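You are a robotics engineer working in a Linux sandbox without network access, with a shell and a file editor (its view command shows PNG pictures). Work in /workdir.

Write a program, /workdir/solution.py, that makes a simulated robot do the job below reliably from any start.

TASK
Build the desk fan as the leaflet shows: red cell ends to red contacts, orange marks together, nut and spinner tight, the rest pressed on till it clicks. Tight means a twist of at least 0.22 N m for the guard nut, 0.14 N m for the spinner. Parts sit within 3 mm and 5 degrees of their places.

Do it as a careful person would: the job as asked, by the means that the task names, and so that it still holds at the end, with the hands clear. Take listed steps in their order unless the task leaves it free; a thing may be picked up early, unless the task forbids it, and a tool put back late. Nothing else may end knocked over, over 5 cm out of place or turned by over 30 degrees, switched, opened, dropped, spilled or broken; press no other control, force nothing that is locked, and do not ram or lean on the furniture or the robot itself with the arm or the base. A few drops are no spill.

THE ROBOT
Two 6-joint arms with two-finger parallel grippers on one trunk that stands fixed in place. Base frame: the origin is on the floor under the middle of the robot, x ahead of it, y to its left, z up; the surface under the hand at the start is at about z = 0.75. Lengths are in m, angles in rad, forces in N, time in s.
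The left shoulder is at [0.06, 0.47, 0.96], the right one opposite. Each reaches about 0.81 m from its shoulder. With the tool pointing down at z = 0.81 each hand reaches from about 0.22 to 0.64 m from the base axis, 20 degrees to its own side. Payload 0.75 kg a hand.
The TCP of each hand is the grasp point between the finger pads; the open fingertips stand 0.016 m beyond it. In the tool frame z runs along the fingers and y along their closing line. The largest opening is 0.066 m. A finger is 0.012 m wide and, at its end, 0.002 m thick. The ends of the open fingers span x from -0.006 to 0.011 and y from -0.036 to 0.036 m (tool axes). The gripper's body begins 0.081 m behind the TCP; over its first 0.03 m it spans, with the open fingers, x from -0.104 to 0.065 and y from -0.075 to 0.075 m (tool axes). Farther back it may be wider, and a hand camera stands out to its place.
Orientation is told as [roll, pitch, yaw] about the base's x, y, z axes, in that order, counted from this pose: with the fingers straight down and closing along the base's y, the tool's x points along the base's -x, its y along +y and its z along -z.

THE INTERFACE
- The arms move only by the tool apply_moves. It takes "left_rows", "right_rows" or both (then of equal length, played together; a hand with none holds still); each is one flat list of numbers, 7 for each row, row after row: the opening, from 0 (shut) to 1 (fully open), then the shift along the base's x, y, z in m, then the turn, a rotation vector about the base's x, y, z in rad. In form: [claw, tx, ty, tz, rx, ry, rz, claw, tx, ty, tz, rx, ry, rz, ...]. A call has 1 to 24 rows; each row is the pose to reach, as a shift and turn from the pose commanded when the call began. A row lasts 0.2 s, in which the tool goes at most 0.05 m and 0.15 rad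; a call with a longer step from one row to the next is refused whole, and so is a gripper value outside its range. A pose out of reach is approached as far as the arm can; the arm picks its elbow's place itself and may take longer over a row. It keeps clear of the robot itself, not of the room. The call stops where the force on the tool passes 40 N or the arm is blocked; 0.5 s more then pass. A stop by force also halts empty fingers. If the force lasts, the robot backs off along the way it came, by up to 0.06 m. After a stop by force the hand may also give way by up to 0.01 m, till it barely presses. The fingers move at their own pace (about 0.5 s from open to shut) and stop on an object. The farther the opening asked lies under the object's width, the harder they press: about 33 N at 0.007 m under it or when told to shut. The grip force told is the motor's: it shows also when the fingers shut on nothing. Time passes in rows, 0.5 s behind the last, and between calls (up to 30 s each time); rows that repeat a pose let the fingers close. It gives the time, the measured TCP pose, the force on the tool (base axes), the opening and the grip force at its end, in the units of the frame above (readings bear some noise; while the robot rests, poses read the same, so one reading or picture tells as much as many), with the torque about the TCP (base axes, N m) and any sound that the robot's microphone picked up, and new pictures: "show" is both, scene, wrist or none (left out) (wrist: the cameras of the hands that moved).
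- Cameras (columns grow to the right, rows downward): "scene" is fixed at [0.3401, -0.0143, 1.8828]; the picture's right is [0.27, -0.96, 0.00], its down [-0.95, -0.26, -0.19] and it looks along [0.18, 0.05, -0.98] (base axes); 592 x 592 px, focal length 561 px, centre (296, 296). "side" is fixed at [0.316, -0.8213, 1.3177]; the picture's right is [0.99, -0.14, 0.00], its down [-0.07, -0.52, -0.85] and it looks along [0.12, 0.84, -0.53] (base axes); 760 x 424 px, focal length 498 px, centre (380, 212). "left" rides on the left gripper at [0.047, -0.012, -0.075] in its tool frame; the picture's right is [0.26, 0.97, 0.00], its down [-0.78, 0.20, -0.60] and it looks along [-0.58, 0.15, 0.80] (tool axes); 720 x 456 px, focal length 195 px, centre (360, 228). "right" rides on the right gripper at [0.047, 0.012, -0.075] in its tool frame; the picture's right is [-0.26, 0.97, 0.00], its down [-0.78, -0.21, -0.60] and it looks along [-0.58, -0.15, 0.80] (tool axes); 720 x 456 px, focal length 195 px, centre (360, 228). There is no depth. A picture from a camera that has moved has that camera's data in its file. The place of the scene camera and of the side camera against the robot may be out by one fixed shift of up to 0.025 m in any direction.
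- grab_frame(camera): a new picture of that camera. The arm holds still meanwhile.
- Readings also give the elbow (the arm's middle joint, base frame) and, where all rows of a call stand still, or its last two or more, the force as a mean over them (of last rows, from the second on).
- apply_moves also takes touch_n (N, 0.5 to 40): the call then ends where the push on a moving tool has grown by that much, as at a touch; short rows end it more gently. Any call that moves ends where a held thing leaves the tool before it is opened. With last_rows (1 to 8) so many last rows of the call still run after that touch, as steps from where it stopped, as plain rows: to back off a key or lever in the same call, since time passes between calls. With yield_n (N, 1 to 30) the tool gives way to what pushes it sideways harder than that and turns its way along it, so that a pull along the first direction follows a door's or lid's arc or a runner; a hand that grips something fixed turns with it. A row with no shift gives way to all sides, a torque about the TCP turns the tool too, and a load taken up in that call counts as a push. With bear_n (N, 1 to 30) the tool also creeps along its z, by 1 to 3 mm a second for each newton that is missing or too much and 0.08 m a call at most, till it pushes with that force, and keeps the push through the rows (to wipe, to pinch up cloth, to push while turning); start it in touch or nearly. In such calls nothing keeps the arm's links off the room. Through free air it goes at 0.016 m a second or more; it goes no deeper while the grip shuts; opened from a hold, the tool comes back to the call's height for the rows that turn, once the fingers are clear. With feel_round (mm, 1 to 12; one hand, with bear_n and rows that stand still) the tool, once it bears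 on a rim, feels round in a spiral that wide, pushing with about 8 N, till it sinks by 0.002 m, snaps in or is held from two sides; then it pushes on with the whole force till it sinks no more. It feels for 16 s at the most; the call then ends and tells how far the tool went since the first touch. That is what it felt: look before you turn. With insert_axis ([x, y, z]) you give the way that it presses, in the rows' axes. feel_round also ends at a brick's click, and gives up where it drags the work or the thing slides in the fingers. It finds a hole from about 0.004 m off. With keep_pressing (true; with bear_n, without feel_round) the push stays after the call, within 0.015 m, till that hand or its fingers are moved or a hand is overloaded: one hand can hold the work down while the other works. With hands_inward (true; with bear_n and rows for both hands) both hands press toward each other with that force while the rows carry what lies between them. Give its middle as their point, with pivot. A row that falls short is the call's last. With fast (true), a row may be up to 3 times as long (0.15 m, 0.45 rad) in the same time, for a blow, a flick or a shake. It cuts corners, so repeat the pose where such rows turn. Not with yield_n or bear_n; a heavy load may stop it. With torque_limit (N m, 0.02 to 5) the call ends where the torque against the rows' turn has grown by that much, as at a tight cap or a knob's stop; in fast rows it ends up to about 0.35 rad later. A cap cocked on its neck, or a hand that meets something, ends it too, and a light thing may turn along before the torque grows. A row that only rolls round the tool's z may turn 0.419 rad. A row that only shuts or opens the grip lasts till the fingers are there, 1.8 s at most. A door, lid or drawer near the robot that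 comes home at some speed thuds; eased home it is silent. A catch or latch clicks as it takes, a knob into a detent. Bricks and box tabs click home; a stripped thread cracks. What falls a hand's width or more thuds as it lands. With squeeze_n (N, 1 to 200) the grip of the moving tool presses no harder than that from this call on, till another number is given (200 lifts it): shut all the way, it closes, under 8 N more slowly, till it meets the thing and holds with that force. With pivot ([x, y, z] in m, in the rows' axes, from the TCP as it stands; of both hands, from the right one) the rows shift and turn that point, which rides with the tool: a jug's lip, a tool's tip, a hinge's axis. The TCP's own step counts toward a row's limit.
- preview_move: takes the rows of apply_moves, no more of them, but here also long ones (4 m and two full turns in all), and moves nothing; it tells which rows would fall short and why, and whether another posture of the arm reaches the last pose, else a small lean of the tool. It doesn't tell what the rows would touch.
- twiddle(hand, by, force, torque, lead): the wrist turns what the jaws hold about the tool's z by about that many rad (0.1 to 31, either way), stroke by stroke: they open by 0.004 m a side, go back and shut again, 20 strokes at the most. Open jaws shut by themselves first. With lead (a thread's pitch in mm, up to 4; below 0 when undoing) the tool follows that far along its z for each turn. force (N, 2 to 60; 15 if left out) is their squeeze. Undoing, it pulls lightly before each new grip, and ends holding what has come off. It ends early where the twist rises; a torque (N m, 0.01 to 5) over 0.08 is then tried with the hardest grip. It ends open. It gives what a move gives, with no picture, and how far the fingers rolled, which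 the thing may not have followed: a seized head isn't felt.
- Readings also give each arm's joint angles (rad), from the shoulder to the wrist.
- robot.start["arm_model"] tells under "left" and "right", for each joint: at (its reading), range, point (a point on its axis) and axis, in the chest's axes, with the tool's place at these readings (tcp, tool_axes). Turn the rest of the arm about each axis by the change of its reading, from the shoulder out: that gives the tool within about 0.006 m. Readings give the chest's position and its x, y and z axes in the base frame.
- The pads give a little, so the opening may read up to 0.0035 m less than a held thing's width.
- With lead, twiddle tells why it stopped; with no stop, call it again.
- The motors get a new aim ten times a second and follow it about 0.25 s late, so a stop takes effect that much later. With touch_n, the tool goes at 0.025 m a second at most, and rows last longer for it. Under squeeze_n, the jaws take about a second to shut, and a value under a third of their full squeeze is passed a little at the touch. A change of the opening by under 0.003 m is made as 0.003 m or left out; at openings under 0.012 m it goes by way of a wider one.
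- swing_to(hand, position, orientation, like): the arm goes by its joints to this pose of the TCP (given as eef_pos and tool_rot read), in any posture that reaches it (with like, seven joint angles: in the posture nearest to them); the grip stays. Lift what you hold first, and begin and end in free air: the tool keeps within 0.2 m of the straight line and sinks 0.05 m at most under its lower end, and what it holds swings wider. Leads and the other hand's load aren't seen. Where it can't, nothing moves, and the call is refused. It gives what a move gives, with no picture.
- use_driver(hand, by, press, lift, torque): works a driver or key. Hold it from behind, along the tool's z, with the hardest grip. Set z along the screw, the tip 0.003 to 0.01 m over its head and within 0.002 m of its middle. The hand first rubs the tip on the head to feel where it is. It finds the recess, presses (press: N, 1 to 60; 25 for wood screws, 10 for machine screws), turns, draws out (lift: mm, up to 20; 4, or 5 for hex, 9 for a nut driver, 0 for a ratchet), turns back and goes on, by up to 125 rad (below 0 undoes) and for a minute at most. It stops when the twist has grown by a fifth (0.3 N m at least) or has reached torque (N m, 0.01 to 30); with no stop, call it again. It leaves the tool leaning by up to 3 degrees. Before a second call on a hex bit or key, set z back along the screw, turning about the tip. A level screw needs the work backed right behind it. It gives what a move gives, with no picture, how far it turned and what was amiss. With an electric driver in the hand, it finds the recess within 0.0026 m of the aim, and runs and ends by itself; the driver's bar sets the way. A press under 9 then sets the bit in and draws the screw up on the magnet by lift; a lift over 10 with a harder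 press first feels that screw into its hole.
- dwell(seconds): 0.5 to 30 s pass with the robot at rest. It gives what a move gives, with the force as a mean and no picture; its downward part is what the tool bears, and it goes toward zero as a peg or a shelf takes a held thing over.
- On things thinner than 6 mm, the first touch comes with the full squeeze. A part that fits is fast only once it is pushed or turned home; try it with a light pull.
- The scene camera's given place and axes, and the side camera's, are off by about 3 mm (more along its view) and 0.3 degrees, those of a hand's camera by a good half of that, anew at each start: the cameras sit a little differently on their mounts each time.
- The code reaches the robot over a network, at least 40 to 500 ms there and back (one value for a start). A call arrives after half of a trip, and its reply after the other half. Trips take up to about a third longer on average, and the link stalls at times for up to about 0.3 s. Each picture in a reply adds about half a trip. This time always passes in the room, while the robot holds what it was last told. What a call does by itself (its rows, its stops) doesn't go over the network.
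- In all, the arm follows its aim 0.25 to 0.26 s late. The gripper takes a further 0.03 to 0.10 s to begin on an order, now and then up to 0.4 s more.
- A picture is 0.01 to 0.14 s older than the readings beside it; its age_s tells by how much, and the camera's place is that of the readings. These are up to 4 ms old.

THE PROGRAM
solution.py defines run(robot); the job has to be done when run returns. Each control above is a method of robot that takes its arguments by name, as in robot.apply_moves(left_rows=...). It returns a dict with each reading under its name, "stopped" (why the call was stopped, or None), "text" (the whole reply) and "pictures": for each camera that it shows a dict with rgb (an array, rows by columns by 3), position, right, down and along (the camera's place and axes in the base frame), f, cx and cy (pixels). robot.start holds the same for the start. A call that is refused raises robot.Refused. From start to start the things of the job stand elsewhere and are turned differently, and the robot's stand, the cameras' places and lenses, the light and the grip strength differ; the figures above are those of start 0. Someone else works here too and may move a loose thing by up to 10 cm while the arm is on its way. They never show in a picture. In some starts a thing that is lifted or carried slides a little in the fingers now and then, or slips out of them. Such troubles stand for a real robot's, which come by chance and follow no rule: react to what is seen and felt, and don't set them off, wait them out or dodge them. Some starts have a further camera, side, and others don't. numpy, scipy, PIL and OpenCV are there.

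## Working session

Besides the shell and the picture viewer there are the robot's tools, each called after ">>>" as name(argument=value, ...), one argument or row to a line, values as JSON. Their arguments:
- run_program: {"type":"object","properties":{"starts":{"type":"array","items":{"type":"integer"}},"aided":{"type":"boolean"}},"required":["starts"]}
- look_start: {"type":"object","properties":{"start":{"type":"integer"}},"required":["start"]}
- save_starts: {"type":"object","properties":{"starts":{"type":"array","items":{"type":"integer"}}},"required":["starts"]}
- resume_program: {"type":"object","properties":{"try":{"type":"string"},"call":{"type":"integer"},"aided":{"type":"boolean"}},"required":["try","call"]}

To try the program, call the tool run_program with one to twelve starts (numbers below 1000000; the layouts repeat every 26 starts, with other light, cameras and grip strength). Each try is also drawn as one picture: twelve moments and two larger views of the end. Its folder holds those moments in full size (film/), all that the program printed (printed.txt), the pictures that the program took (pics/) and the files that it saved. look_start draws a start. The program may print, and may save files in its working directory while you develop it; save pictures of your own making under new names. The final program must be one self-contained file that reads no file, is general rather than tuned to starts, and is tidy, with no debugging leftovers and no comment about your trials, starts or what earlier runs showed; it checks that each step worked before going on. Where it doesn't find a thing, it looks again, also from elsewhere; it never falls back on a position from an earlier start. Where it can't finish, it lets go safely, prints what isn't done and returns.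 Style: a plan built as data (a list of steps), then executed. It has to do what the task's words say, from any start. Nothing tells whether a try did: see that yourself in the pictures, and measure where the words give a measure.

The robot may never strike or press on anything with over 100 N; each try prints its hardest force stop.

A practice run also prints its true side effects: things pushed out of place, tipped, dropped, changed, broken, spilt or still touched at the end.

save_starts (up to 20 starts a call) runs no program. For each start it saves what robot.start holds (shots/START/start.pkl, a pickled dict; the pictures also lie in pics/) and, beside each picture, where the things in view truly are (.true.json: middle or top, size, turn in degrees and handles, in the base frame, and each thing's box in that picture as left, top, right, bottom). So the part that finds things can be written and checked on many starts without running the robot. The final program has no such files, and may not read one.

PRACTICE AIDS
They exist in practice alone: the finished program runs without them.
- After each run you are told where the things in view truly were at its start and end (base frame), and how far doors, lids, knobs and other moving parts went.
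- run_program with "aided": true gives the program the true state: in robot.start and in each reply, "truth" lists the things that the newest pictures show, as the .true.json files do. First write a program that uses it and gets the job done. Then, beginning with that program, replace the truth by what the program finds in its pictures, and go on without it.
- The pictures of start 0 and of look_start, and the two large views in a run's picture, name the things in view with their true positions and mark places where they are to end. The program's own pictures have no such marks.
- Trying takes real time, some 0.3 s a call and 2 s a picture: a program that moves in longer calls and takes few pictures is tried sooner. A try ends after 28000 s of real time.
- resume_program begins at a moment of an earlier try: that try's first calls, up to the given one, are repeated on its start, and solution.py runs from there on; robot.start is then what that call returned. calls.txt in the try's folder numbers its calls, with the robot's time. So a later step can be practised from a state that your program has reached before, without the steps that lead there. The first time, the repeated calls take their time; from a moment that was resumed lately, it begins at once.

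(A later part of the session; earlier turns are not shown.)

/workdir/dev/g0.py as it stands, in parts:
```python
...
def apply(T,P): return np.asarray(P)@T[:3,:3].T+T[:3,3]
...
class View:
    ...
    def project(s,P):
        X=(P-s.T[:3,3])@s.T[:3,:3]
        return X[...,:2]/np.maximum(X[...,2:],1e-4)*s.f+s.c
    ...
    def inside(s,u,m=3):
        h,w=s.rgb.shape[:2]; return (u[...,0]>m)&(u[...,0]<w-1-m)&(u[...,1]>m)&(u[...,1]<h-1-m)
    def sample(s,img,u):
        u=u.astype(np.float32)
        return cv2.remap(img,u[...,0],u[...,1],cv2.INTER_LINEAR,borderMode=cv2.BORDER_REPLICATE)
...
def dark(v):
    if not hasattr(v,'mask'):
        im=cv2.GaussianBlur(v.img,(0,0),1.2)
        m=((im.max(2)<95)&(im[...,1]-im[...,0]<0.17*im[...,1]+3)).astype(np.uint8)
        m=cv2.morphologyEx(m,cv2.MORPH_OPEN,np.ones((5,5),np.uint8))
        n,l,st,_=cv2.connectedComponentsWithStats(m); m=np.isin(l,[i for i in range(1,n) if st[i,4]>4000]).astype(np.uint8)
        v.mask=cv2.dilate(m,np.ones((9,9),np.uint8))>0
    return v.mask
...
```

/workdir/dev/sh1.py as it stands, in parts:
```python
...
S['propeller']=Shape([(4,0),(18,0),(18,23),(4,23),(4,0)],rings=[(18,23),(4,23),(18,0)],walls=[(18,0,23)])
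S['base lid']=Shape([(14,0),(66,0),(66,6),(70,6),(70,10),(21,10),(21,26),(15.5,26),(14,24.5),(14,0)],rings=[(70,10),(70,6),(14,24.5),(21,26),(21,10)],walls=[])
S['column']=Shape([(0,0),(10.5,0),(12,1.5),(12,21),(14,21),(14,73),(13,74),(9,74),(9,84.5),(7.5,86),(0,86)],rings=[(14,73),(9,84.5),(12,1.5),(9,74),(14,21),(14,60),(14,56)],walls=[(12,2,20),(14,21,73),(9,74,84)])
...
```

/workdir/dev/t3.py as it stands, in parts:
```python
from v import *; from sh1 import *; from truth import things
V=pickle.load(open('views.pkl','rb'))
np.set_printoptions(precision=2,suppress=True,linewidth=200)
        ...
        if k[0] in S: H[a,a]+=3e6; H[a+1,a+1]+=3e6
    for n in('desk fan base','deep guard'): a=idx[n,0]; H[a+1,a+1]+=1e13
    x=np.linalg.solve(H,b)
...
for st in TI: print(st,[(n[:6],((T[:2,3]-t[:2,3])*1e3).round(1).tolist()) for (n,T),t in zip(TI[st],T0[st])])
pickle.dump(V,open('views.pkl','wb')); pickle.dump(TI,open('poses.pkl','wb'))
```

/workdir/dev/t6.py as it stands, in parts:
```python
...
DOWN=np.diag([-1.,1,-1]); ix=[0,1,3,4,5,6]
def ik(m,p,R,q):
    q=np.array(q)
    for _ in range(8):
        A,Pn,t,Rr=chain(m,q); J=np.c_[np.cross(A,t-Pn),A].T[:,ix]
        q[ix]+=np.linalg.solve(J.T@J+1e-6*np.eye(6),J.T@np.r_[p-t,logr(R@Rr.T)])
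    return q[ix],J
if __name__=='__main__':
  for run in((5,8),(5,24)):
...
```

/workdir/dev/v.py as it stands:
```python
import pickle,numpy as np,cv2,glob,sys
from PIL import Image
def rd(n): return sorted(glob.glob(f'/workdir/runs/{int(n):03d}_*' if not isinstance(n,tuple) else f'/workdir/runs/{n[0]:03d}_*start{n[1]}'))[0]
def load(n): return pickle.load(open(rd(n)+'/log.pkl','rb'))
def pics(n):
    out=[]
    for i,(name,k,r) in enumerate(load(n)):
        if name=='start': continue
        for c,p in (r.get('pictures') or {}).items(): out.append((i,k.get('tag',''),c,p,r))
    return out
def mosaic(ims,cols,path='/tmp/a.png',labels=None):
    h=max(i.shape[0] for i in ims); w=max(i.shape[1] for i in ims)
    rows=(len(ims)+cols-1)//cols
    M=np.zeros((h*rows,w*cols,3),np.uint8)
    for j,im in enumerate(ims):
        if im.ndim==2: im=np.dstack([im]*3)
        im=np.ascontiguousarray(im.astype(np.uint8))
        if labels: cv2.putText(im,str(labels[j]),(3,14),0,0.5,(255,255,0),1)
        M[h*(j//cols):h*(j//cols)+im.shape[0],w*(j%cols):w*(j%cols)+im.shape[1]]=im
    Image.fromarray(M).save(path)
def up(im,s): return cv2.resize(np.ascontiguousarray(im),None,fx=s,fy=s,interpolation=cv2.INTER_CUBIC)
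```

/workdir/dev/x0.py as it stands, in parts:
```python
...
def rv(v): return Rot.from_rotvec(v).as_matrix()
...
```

```bash
cd /workdir/dev; cat > t7.py <<'E'
from t6 import *
from scipy.optimize import least_squares
for run,h,nmax in((6,'right',47),(4,'left',99),(4,'right',44)):
    L=load(run); s=L[0][2]
    m=s['arm_model'][h]; D=[]
    p=np.array(s[h+'_eef_pos']); R=Rot.from_euler('xyz',s[h+'_tool_rot']).as_matrix()@DOWN; qp=np.array(s[h+'_joint angles'])[ix]
    for n,k,r in L[1:nmax]:
        if h+'_rows' not in k: continue
        d=k[h+'_rows'][-6:]; p=p+d[:3]; R=rv(d[3:])@R; Rm=Rot.from_euler('xyz',r[h+'_tool_rot']).as_matrix()@DOWN
        q,J=ik(m,np.array(r[h+'_eef_pos']),Rm,r[h+'_joint angles']); F=np.array(r[h+'_force']); M=np.array(r[h+'_ft_torque'])
        tau=-J.T@np.r_[F,M+np.cross(-0.2*Rm[:,2],F)]
        D.append((p,R,r[h+'_joint angles'],q,tau,q-qp,J)); qp=q
    def err(x): return np.array([ik(m,p+x[:3],R@rv(x[3:6]),q7)[0]-q for p,R,q7,q,t,_,J in D])
    tau=np.array([d[4] for d in D])
    f=lambda x: (err(x)-tau*x[6:12]-x[12:]).ravel()
    x=least_squares(lambda x:np.r_[f(x),x[12:]*.3],np.zeros(18),loss='soft_l1',f_scale=0.002).x
    print(run,h,x[:3]*1e3,np.degrees(x[3:6]),'K',1/x[6:12],np.degrees(x[12:]),'res',np.degrees(f(x).reshape(-1,6).std(0)))
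    for d,e,rs in list(zip(D,err(x),f(x).reshape(-1,6)))[::(2 if run==6 else 1)]:
        if run==6 or h=='left': print(*[' '.join(f'{a:.2f}' for a in b)+' |' for b in(np.degrees(d[5][[1,2,4]]),np.degrees(e[[1,2,4]]),d[4][[1,2,4]],np.degrees(rs[[1,2,4]]),(d[6]@rs)[:3]*1e3)])
E
python3 t7.py
```

```text
6 right [ 3.24  0.71 21.73] [-0.77 -2.12  0.07] K [ 470.    174.76  148.48 -169.57   82.22   43.83] [-0.06 -2.54 -0.09 -0.36 -0.02  0.  ] res [0.08 0.13 0.17 0.06 0.1  0.09]
20.83 -8.05 -13.10 | -1.73 -1.04 -0.10 | 1.96 -1.60 -0.31 | 0.17 -0.33 0.14 | -0.13 1.19 0.09 |
0.05 -0.09 0.04 | -1.95 -0.63 -0.11 | 1.66 -1.46 -0.11 | 0.04 0.02 -0.01 | -0.61 0.26 -0.45 |
0.19 -0.38 0.07 | -1.82 -0.81 0.28 | 1.85 -1.51 0.31 | 0.11 -0.14 0.08 | -0.30 0.46 -0.35 |
0.34 -0.46 0.23 | -1.97 -0.67 0.17 | 1.84 -1.49 0.30 | -0.04 -0.01 -0.01 | -0.25 0.34 0.36 |
0.03 -0.06 0.03 | -2.14 -0.24 -0.09 | 0.97 -0.23 -0.04 | 0.09 -0.07 -0.04 | -0.28 0.56 -0.46 |
0.01 0.28 -0.18 | -2.64 0.36 -0.31 | 0.18 1.35 -0.31 | -0.16 -0.07 -0.07 | 0.50 0.78 1.85 |
-0.03 0.57 -0.37 | -3.03 0.50 -0.22 | -0.65 1.43 -0.28 | -0.28 0.03 -0.01 | -0.09 0.56 2.44 |
-0.10 0.53 -0.26 | -3.39 0.28 -0.16 | -2.56 1.18 -0.31 | -0.01 -0.09 0.09 | -0.36 0.48 0.59 |
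-0.01 -0.01 0.02 | -3.37 0.26 -0.16 | -2.45 0.76 -0.16 | -0.03 0.06 -0.02 | 1.00 -0.85 -0.00 |
0.02 -0.06 0.04 | -3.37 0.30 -0.20 | -2.21 0.80 -0.21 | -0.11 0.08 -0.02 | 1.96 -1.48 0.61 |
-0.01 -0.01 0.01 | -3.33 0.26 -0.20 | -2.20 0.70 -0.12 | -0.07 0.07 -0.09 | 0.70 -0.38 0.27 |
-0.00 0.00 -0.00 | -3.29 0.20 -0.19 | -2.69 0.09 -0.04 | 0.13 0.25 -0.13 | -1.44 -0.39 -2.50 |
0.04 -0.15 -0.07 | -3.20 0.49 -0.39 | -1.50 1.01 -0.31 | -0.17 0.19 -0.15 | 0.19 -0.27 0.66 |
-0.01 0.04 -0.20 | -2.79 0.36 -0.27 | -0.87 1.17 -0.32 | 0.04 -0.00 -0.02 | -0.10 0.11 -0.32 |
-0.07 0.29 -0.34 | -2.56 0.25 -0.28 | -0.40 1.20 -0.33 | 0.11 -0.12 -0.03 | 0.46 0.30 -0.44 |
-0.02 0.07 0.13 | -2.79 -0.15 0.18 | -0.56 -0.70 0.31 | -0.07 0.21 -0.02 | -0.70 -0.62 -0.42 |
0.06 -0.16 0.38 | -3.11 -0.26 0.04 | -1.85 -1.10 0.34 | 0.04 0.25 -0.17 | 0.06 -1.02 -1.60 |
-0.05 0.04 0.30 | -3.27 -0.65 0.24 | -2.12 -1.59 0.30 | -0.04 0.05 0.05 | 0.06 -0.51 0.07 |
-0.02 1.03 -2.49 | -1.84 0.11 -0.28 | 1.51 1.37 -0.24 | 0.20 -0.33 -0.09 | 0.90 1.33 -0.24 |
-0.07 -0.57 0.35 | -3.19 -0.15 -0.16 | -2.15 -0.10 -0.24 | 0.06 -0.03 0.03 | -0.18 0.02 -0.39 |
-0.08 0.65 -2.40 | -2.34 0.12 -0.14 | 0.07 1.20 -0.26 | 0.18 -0.25 0.06 | 0.32 0.65 -0.43 |
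1.98 1.88 -4.26 | -2.26 0.22 -0.03 | 0.72 1.18 -0.30 | 0.05 -0.15 0.20 | -0.15 0.09 0.28 |
4 left [ 2.99 -0.31  8.86] [ 0.76 -1.34 -0.07] K [174.59 200.22 136.08 219.26  42.79  21.1 ] [-0.15 -0.83 -0.18 -0.03 -0.66  0.  ] res [0.14 0.45 0.65 0.17 0.46 0.2 ]
-0.03 -9.60 10.34 | -1.19 -1.52 0.50 | -2.04 -1.37 0.21 | 0.22 -0.76 0.89 | 0.40 0.90 2.17 |
-17.31 48.17 -31.88 | -1.37 0.30 -1.22 | -2.61 0.95 -0.24 | 0.21 0.08 -0.23 | 0.67 0.49 -1.69 |
11.11 6.36 -19.54 | -0.13 0.37 -1.07 | 1.00 0.98 -0.23 | 0.42 0.14 -0.10 | -1.32 1.29 -3.22 |
1.61 0.02 -0.03 | -0.27 -0.09 -0.57 | 1.27 -0.50 0.05 | 0.20 0.30 0.02 | -2.03 2.00 -2.28 |
-6.44 -1.94 9.64 | -1.70 -0.64 0.15 | -2.11 -1.22 0.24 | -0.27 0.06 0.49 | -1.13 1.02 1.53 |
-6.89 -1.68 7.48 | -1.29 -0.74 -0.45 | -2.71 -1.24 0.27 | 0.31 -0.04 -0.15 | 0.25 -0.66 -1.79 |
10.52 4.89 -16.89 | -0.24 0.28 -1.31 | 1.20 1.06 -0.19 | 0.24 0.01 -0.40 | 0.67 -0.01 -1.56 |
1.62 0.57 -1.27 | -0.32 0.02 -0.70 | 1.23 0.68 -0.09 | 0.16 -0.08 0.09 | 0.20 1.60 -0.71 |
-6.82 -2.02 10.33 | -1.54 -0.51 -0.44 | -2.44 -1.33 0.23 | -0.01 0.23 -0.08 | -1.07 1.11 -0.87 |
35.84 -70.64 15.89 | -0.76 -0.24 -0.97 | 1.94 -0.60 0.05 | -0.49 0.20 -0.37 | 0.62 -1.78 4.50 |
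3.56 7.58 -11.20 | -0.33 0.11 -1.17 | 1.98 0.87 -0.23 | -0.07 -0.07 -0.20 | 0.61 -2.22 1.45 |
0.68 0.20 -0.54 | -0.24 -0.41 -0.51 | 2.23 0.28 0.10 | -0.05 -0.35 0.01 | 1.66 -0.76 2.62 |
-1.65 -4.43 8.37 | -2.44 -0.30 -0.71 | -3.25 -1.19 0.23 | -0.68 0.38 -0.36 | 0.77 -0.55 5.40 |
-7.34 5.47 -0.30 | -1.69 -1.64 -0.01 | -4.33 -1.65 0.31 | 0.38 -0.77 0.24 | 2.38 -0.02 0.48 |
1.69 4.36 -7.77 | -0.01 -0.49 -1.00 | 1.77 0.88 -0.31 | 0.31 -0.68 0.08 | 1.77 -1.60 0.77 |
1.98 1.10 -1.64 | 0.40 -1.79 0.28 | 1.66 -0.05 0.16 | 0.76 -1.59 0.74 | 1.75 -4.02 0.73 |
-1.23 -5.34 8.75 | -1.94 -1.45 0.11 | -3.56 -1.40 0.21 | -0.09 -0.68 0.49 | 0.78 -1.55 4.63 |
-4.88 -1.13 19.70 | 0.23 -2.14 0.34 | 1.86 -0.91 0.22 | 0.53 -1.57 0.71 | 3.93 -1.94 3.18 |
8.77 5.37 -12.71 | -0.65 0.18 -0.81 | 1.92 0.96 -0.31 | -0.37 -0.05 0.27 | 1.09 0.12 3.79 |
0.02 1.40 -1.03 | -0.92 0.00 -0.48 | 0.40 0.81 -0.30 | -0.20 -0.16 0.58 | -0.07 0.60 2.73 |
-4.51 -11.68 17.84 | -3.10 0.80 -0.75 | -3.02 -1.14 0.22 | -1.41 1.46 -0.38 | -1.08 2.67 6.06 |
-0.99 9.60 -56.85 | -0.57 -0.45 -1.41 | 2.13 -0.99 -0.24 | -0.35 0.14 -0.42 | -1.04 -2.36 4.15 |
4.65 0.64 -5.81 | -0.75 0.35 -0.88 | 2.02 1.06 -0.25 | -0.50 0.09 0.11 | -0.73 -1.09 5.13 |
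-0.01 0.29 0.87 | -0.75 0.54 -1.07 | 1.88 0.45 0.32 | -0.46 0.53 -0.83 | -0.70 -1.66 3.69 |
-13.15 11.02 3.56 | -2.54 1.22 -1.39 | -3.95 0.70 0.27 | -0.58 1.10 -1.09 | -1.13 0.94 1.11 |
-59.91 40.95 62.16 | -1.05 -0.14 -0.32 | -1.36 0.26 0.22 | 0.16 -0.07 0.06 | 0.47 1.58 -0.33 |
4 right [-0.08 -0.31  6.27] [-0.79 -0.85  0.12] K [ 228.19  156.72  152.86   77.79   52.32 -266.02] [-0.04 -0.79 -0.25  0.06 -0.12  0.  ] res [0.14 0.29 0.31 0.17 0.27 0.24]
```

```bash
cd /workdir/dev; cat > t8.py <<'E'
from v import *; from g0 import *
V=pickle.load(open('views.pkl','rb')); TI=pickle.load(open('poses.pkl','rb'))
def ortho(name,z,res=0.25,ext=76,sel=None):
    g=np.mgrid[ext:-ext:-res,-ext:ext:res]; P=np.dstack([g[1],g[0],0*g[0]+z])*MM; acc=[]
    for d in V:
        if d['tag']!=name and not(name=='desk fan base' and d['tag'].startswith('base_')): continue
        v=View(d['pic']); v.T=d['T']; T=dict(TI[d['st']])[name]; u=v.project(apply(T,P))
        im=v.sample(v.img,u); ok=v.inside(u)&(v.sample(dark(v).astype(np.float32),u)<.5); im[~ok]=np.nan; acc.append(im)
    im=np.nan_to_num(np.nanmean(acc,0)).astype(np.uint8)
    for x in range(-70,71,10):
        cv2.putText(im,str(x),(int((x+ext)/res)-10,12),0,.35,(255,255,0)); cv2.putText(im,str(x),(0,int((ext-x)/res)+4),0,.35,(255,255,0))
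        for y in range(-70,71,10): cv2.circle(im,(int((x+ext)/res),int((ext-y)/res)),1,(255,0,255),-1)
    return im
if __name__=='__main__':
    L=[('desk fan base',7),('desk fan base',15),('desk fan base',21),('desk fan base',26),('base lid',10),('base lid',20)]
    mosaic([ortho(*a) for a in L],3)
E
python3 t8.py 2>/dev/null
```

```text
(no output)
```

View /tmp/a.png

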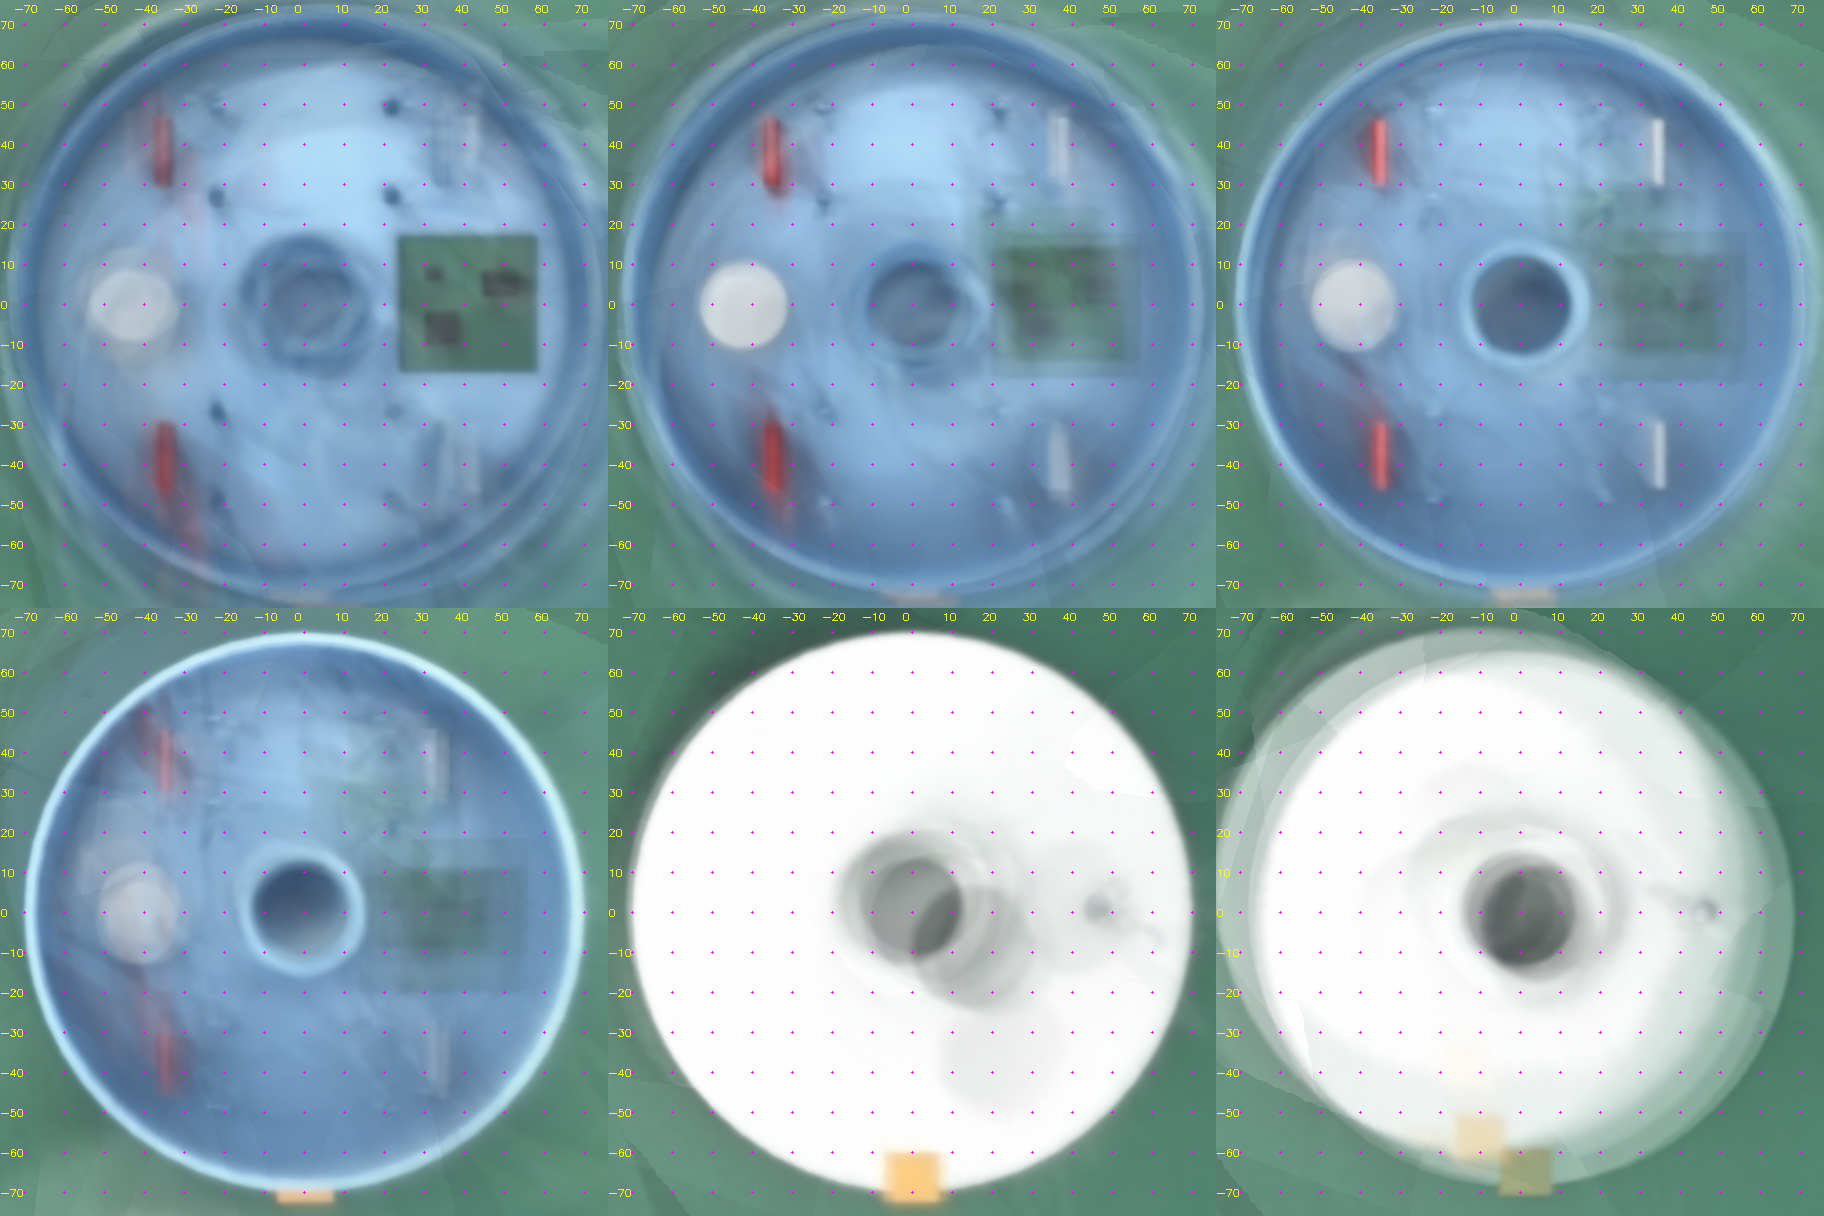

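```bash
cd /workdir/dev; cat > t9.py <<'E'
from v import *; import json
D={}
for st in range(40):
    for c in('scene','left','right'):
        im=np.array(Image.open(f'../shots/{st}/pics/000_{c}.png').convert('RGB')).astype(np.float32); im=cv2.GaussianBlur(im,(0,0),1)
        for a in json.load(open(f'../shots/{st}/pics/000_{c}.true.json'))['things']:
            if 'box' not in a: continue
            l,t,r,b=a['box']; n=a['name']
            if n not in('spinner','hub cap','battery cell','base lid','propeller','column'): continue
            x,y=(l+r)/2,(t+b)/2
            if n=='base lid': x=l+(r-l)*.2
            if n=='propeller': x=l+(r-l)*.42
            px=im[int(y),int(x)]
            if px.max()>110 and not (n!='battery cell' and px[1]>1.25*px[0] and px[1]>px[2]): D.setdefault(n,[]).append(px)
            if l>6 and n in('spinner','hub cap'):
                px=im[int(y),l-5]
                if px[1]>1.15*px[0]: D.setdefault('table',[]).append(px)
np.set_printoptions(precision=2,suppress=True,linewidth=200)
for n,l in D.items():
    l=np.array(l); q=[1,10,50,90,99]
    print(n,len(l),'G',np.percentile(l[:,1],q).round(),'r',np.percentile(np.log(l[:,0]/l[:,1]),q),'b',np.percentile(np.log(l[:,2]/l[:,1]),q))
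from g0 import *
ims=[]
for st in(8,24):
    v=View(pics((5,st))[0][3]); g=np.mgrid[1.1:0:-.002,.8:-.8:-.002]; im=v.sample(v.img,v.project(np.dstack([g[0],g[1],0*g[0]+.75]))).astype(np.uint8)
    for x in np.arange(0,1.1,.1):
        for y in np.arange(-.8,.8,.1): cv2.circle(im,(int((.8-y)*500),int((1.1-x)*500)),1,(255,0,255),-1)
    ims.append(im)
mosaic(ims,2)
E
python3 t9.py
```

```text
propeller 63 G [123. 147. 205. 242. 254.] r [-0.25 -0.2  -0.14 -0.06 -0.01] b [-0.    0.01  0.07  0.15  0.18]
battery cell 213 G [ 94. 195. 232. 254. 255.] r [-0.23 -0.16 -0.09 -0.    0.61] b [-0.57 -0.51 -0.41 -0.21 -0.06]
base lid 94 G [167. 216. 239. 255. 255.] r [-0.05 -0.03 -0.    0.02  0.06] b [-0.07 -0.04 -0.    0.01  0.03]
column 91 G [ 91. 104. 139. 198. 254.] r [-0.44 -0.39 -0.27 -0.04  0.01] b [-0.03  0.01  0.16  0.23  0.29]
spinner 91 G [115. 154. 185. 215. 248.] r [-0.15 -0.11 -0.07 -0.03  0.02] b [-0.08 -0.06 -0.02  0.03  0.06]
table 189 G [ 46.  75. 102. 127. 147.] r [-0.54 -0.49 -0.39 -0.29 -0.19] b [-0.25 -0.21 -0.16 -0.09 -0.  ]
hub cap 98 G [133. 159. 197. 231. 253.] r [-0.33 -0.29 -0.25 -0.2  -0.1 ] b [0.   0.08 0.16 0.22 0.25]
```

View /tmp/a.png

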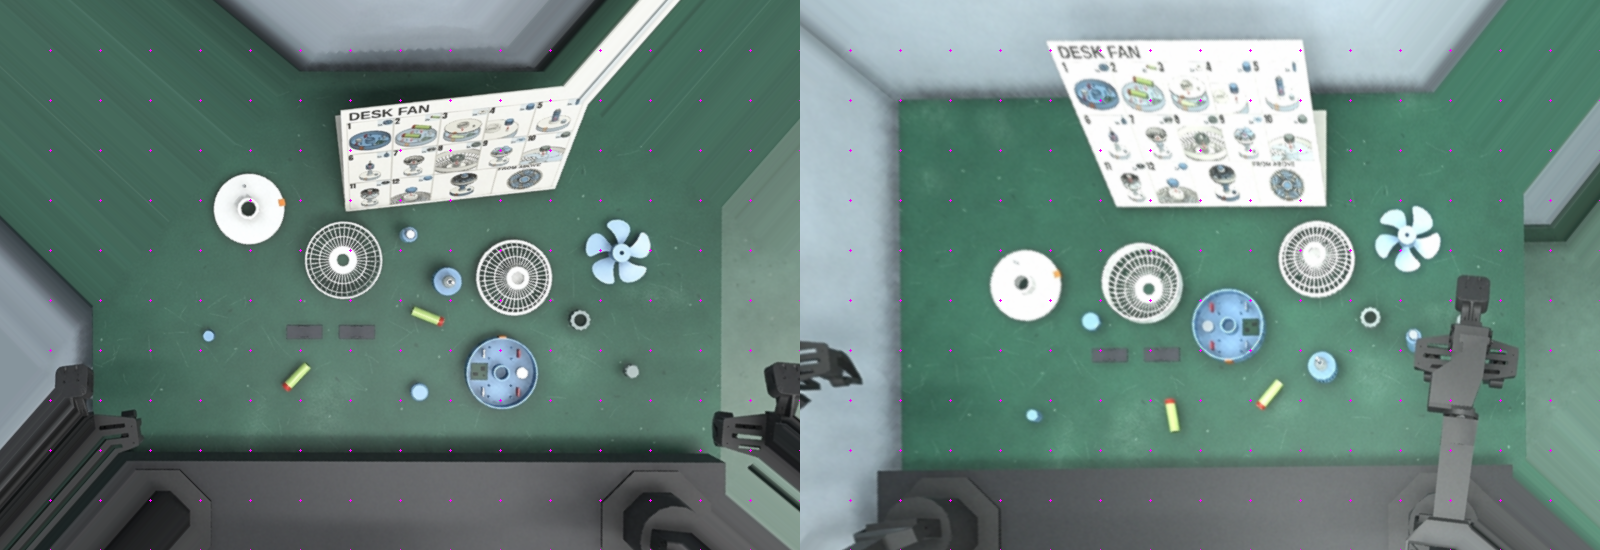

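```bash
cd /workdir/dev; cat > t9.py <<'E'
from v import *; from g0 import *
ims=[]
for st in range(26):
    s=pickle.load(open(f'../shots/{st}/start.pkl','rb'))
    v=View(s['pictures']['scene']); g=np.mgrid[1.15:0.1:-.005,.85:-.8:-.005]; u=v.project(np.dstack([g[0],g[1],0*g[0]+.75])); im=(v.sample(v.img,u)*v.inside(u)[...,None]).astype(np.uint8)
    for y in (.6,.7,-.6): im[::3,int((.85-y)*200)]=(255,0,255)
    for x in (.2,.7,.9,1.0): im[int((1.15-x)*200),::3]=(255,0,255)
    ims.append(im)
mosaic(ims[:25],5,labels=list(range(25)))
E
python3 t9.py
```

```text
(no output)
```

View /tmp/a.png

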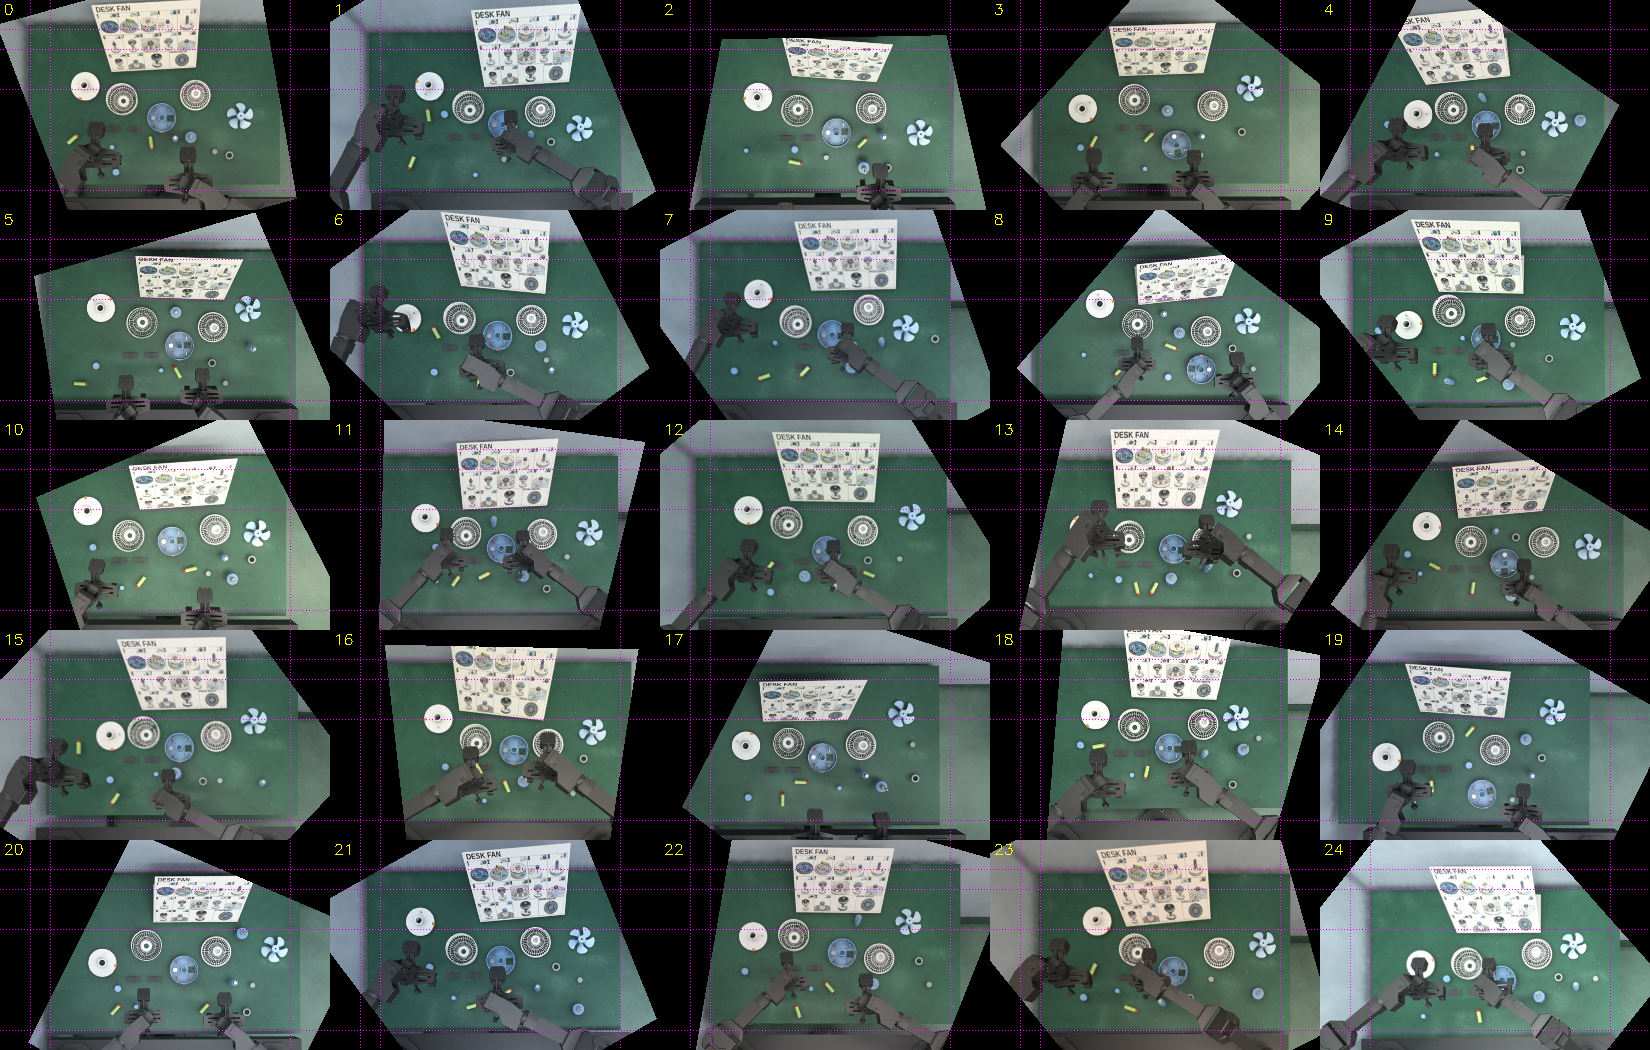

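```bash
cd /workdir; ls; ls dev runs; wc -l dev/*.py; cat dev/x0.py
```

```text
dev
pics
runs
shots
solution.py
start0
dev:
e1.py
e2.py
e3.py
g0.py
kin.py
poses.pkl
rz.py
sh1.py
t1.py
t2.py
t3.py
t4.py
t5.py
t6.py
t7.py
t8.py
t9.py
truth.py
v.py
views.pkl
x0.py

runs:
003_start4
004_start8
005_start24
005_start8
006_start24
   32 dev/e1.py
   35 dev/e2.py
   33 dev/e3.py
  156 dev/g0.py
   30 dev/kin.py
   30 dev/rz.py
   11 dev/sh1.py
   11 dev/t1.py
   11 dev/t2.py
   68 dev/t3.py
   14 dev/t4.py
   56 dev/t5.py
   27 dev/t6.py
   19 dev/t7.py
   16 dev/t8.py
    9 dev/t9.py
    9 dev/truth.py
   21 dev/v.py
   65 dev/x0.py
  653 total
import numpy as np, pickle, time, os
from scipy.spatial.transform import Rotation as Rot
DOWN = np.diag([-1.0, 1.0, -1.0])
def rv(v): return Rot.from_rotvec(v).as_matrix()
def logr(R): return Rot.from_matrix(R).as_rotvec()
def Rz(a): return rv([0,0,a])
def Ry(a): return rv([0,a,0])
def Rx(a): return rv([a,0,0])
SH={'left':np.array([0.06,0.47,0.96]),'right':np.array([0.06,-0.47,0.96])}
class X:
    def __init__(s, robot):
        s.robot=robot; s.r=robot.start; s.log=[('start',{},robot.start)]
        s.claw={h:(1.0 if s.r[h+'_finger_force']<2 else 0.0) for h in SH}
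        s.truth={}
        s.note(robot.start)
    def note(s,r):
        s.r=dict(s.r); s.r.update(r)
        if r.get('truth'): s.tl=r['truth']
    def call(s,name,**k):
        t=time.time()
        r=getattr(s.robot,name)(**k); s.log.append((name,k,r)); s.note(r); s.dt=time.time()-t
        return r
    def pose(s,h):
        return np.array(s.r[h+'_eef_pos']), Rot.from_euler('xyz',s.r[h+'_tool_rot']).as_matrix()@DOWN
    def rel(s,h,d,w=(0,0,0),claw=None,step=0.045,hold=0,**k):
        if claw is not None: s.claw[h]=claw
        d=np.array(d,float); w=np.array(w,float)
        n=int(max(1,np.ceil(np.linalg.norm(d)/step),np.ceil(np.linalg.norm(w)/0.14)))
        if n+hold>24:
            s.rel(h,d/2,w/2,step=step); return s.rel(h,d/2,w/2,step=step,hold=hold,**k)
        rows=[]
        for i in list(range(1,n+1))+[n]*hold: rows+=[s.claw[h],*(d*i/n),*(w*i/n)]
        return s.call('apply_moves',**{h+'_rows':[float(v) for v in rows]},**k)
    def go(s,h,p,R,it=1,**k):
        for i in range(it):
            p0,R0=s.pose(h)
            r=s.rel(h,np.array(p)-p0,logr(R@R0.T),**k)
            p0,R0=s.pose(h)
            print('go',h,np.round(p,3),'err',np.round((p0-p)*1e3,1),np.round(np.degrees(logr(R0@R.T)),1),r['stopped'],r[h+'_force'],r['time_s'],round(s.dt,1))
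        return r
    def pic(s,c,tag=''):
        r=s.call('grab_frame',camera=c); s.log[-1][1]['tag']=tag
        return r['pictures'][c]
    def save(s):
        pickle.dump(s.log,open('log.pkl','wb'))
def aim(h,p,tilt=0,roll=0):
    d=np.array(p[:2])-SH[h][:2]
    return Rz(np.arctan2(d[1],d[0]))@Ry(-tilt)@Rz(roll)@DOWN
def run(robot):
    x=X(robot)
    try: main(x)
    finally: x.save()
def reachable(h,p,R,m=0.0):
    w=p-0.2*R[:,2]-SH[h]; rho=np.hypot(*w[:2]); d=np.linalg.norm(w)
    if d>0.603-m or d<0.1: return False
    a=np.arccos((0.306**2+d*d-0.09)/(2*0.306*d)); j2=np.pi/2-np.arctan2(w[2],rho)-a-0.197
    return j2<1.2
BODY=np.array([(x,y,z) for x in np.linspace(-.104,.065,8) for y in np.linspace(-.075,.075,7) for z in(-.075,-.11,-.15)]+[(x*(.01+(.016-z)*.22),s*(.034+k*(.016-z)*.42),z) for z in np.linspace(.016,-.08,8) for s in(-1,1) for k in(0,1) for x in(-1,1)])
def free(p,R,tl):
    B=BODY@R.T+p
    if B[:,2].min()<0.76: return False
    for a in tl:
        if 'leaflet' in a['name']: continue
        if ((np.linalg.norm(B[:,:2]-a['centre'][:2],axis=1)<a['size'][0]/2+0.015)&(B[:,2]<a['foot_top_z'][1]+0.012)).any(): return False
    return True
```

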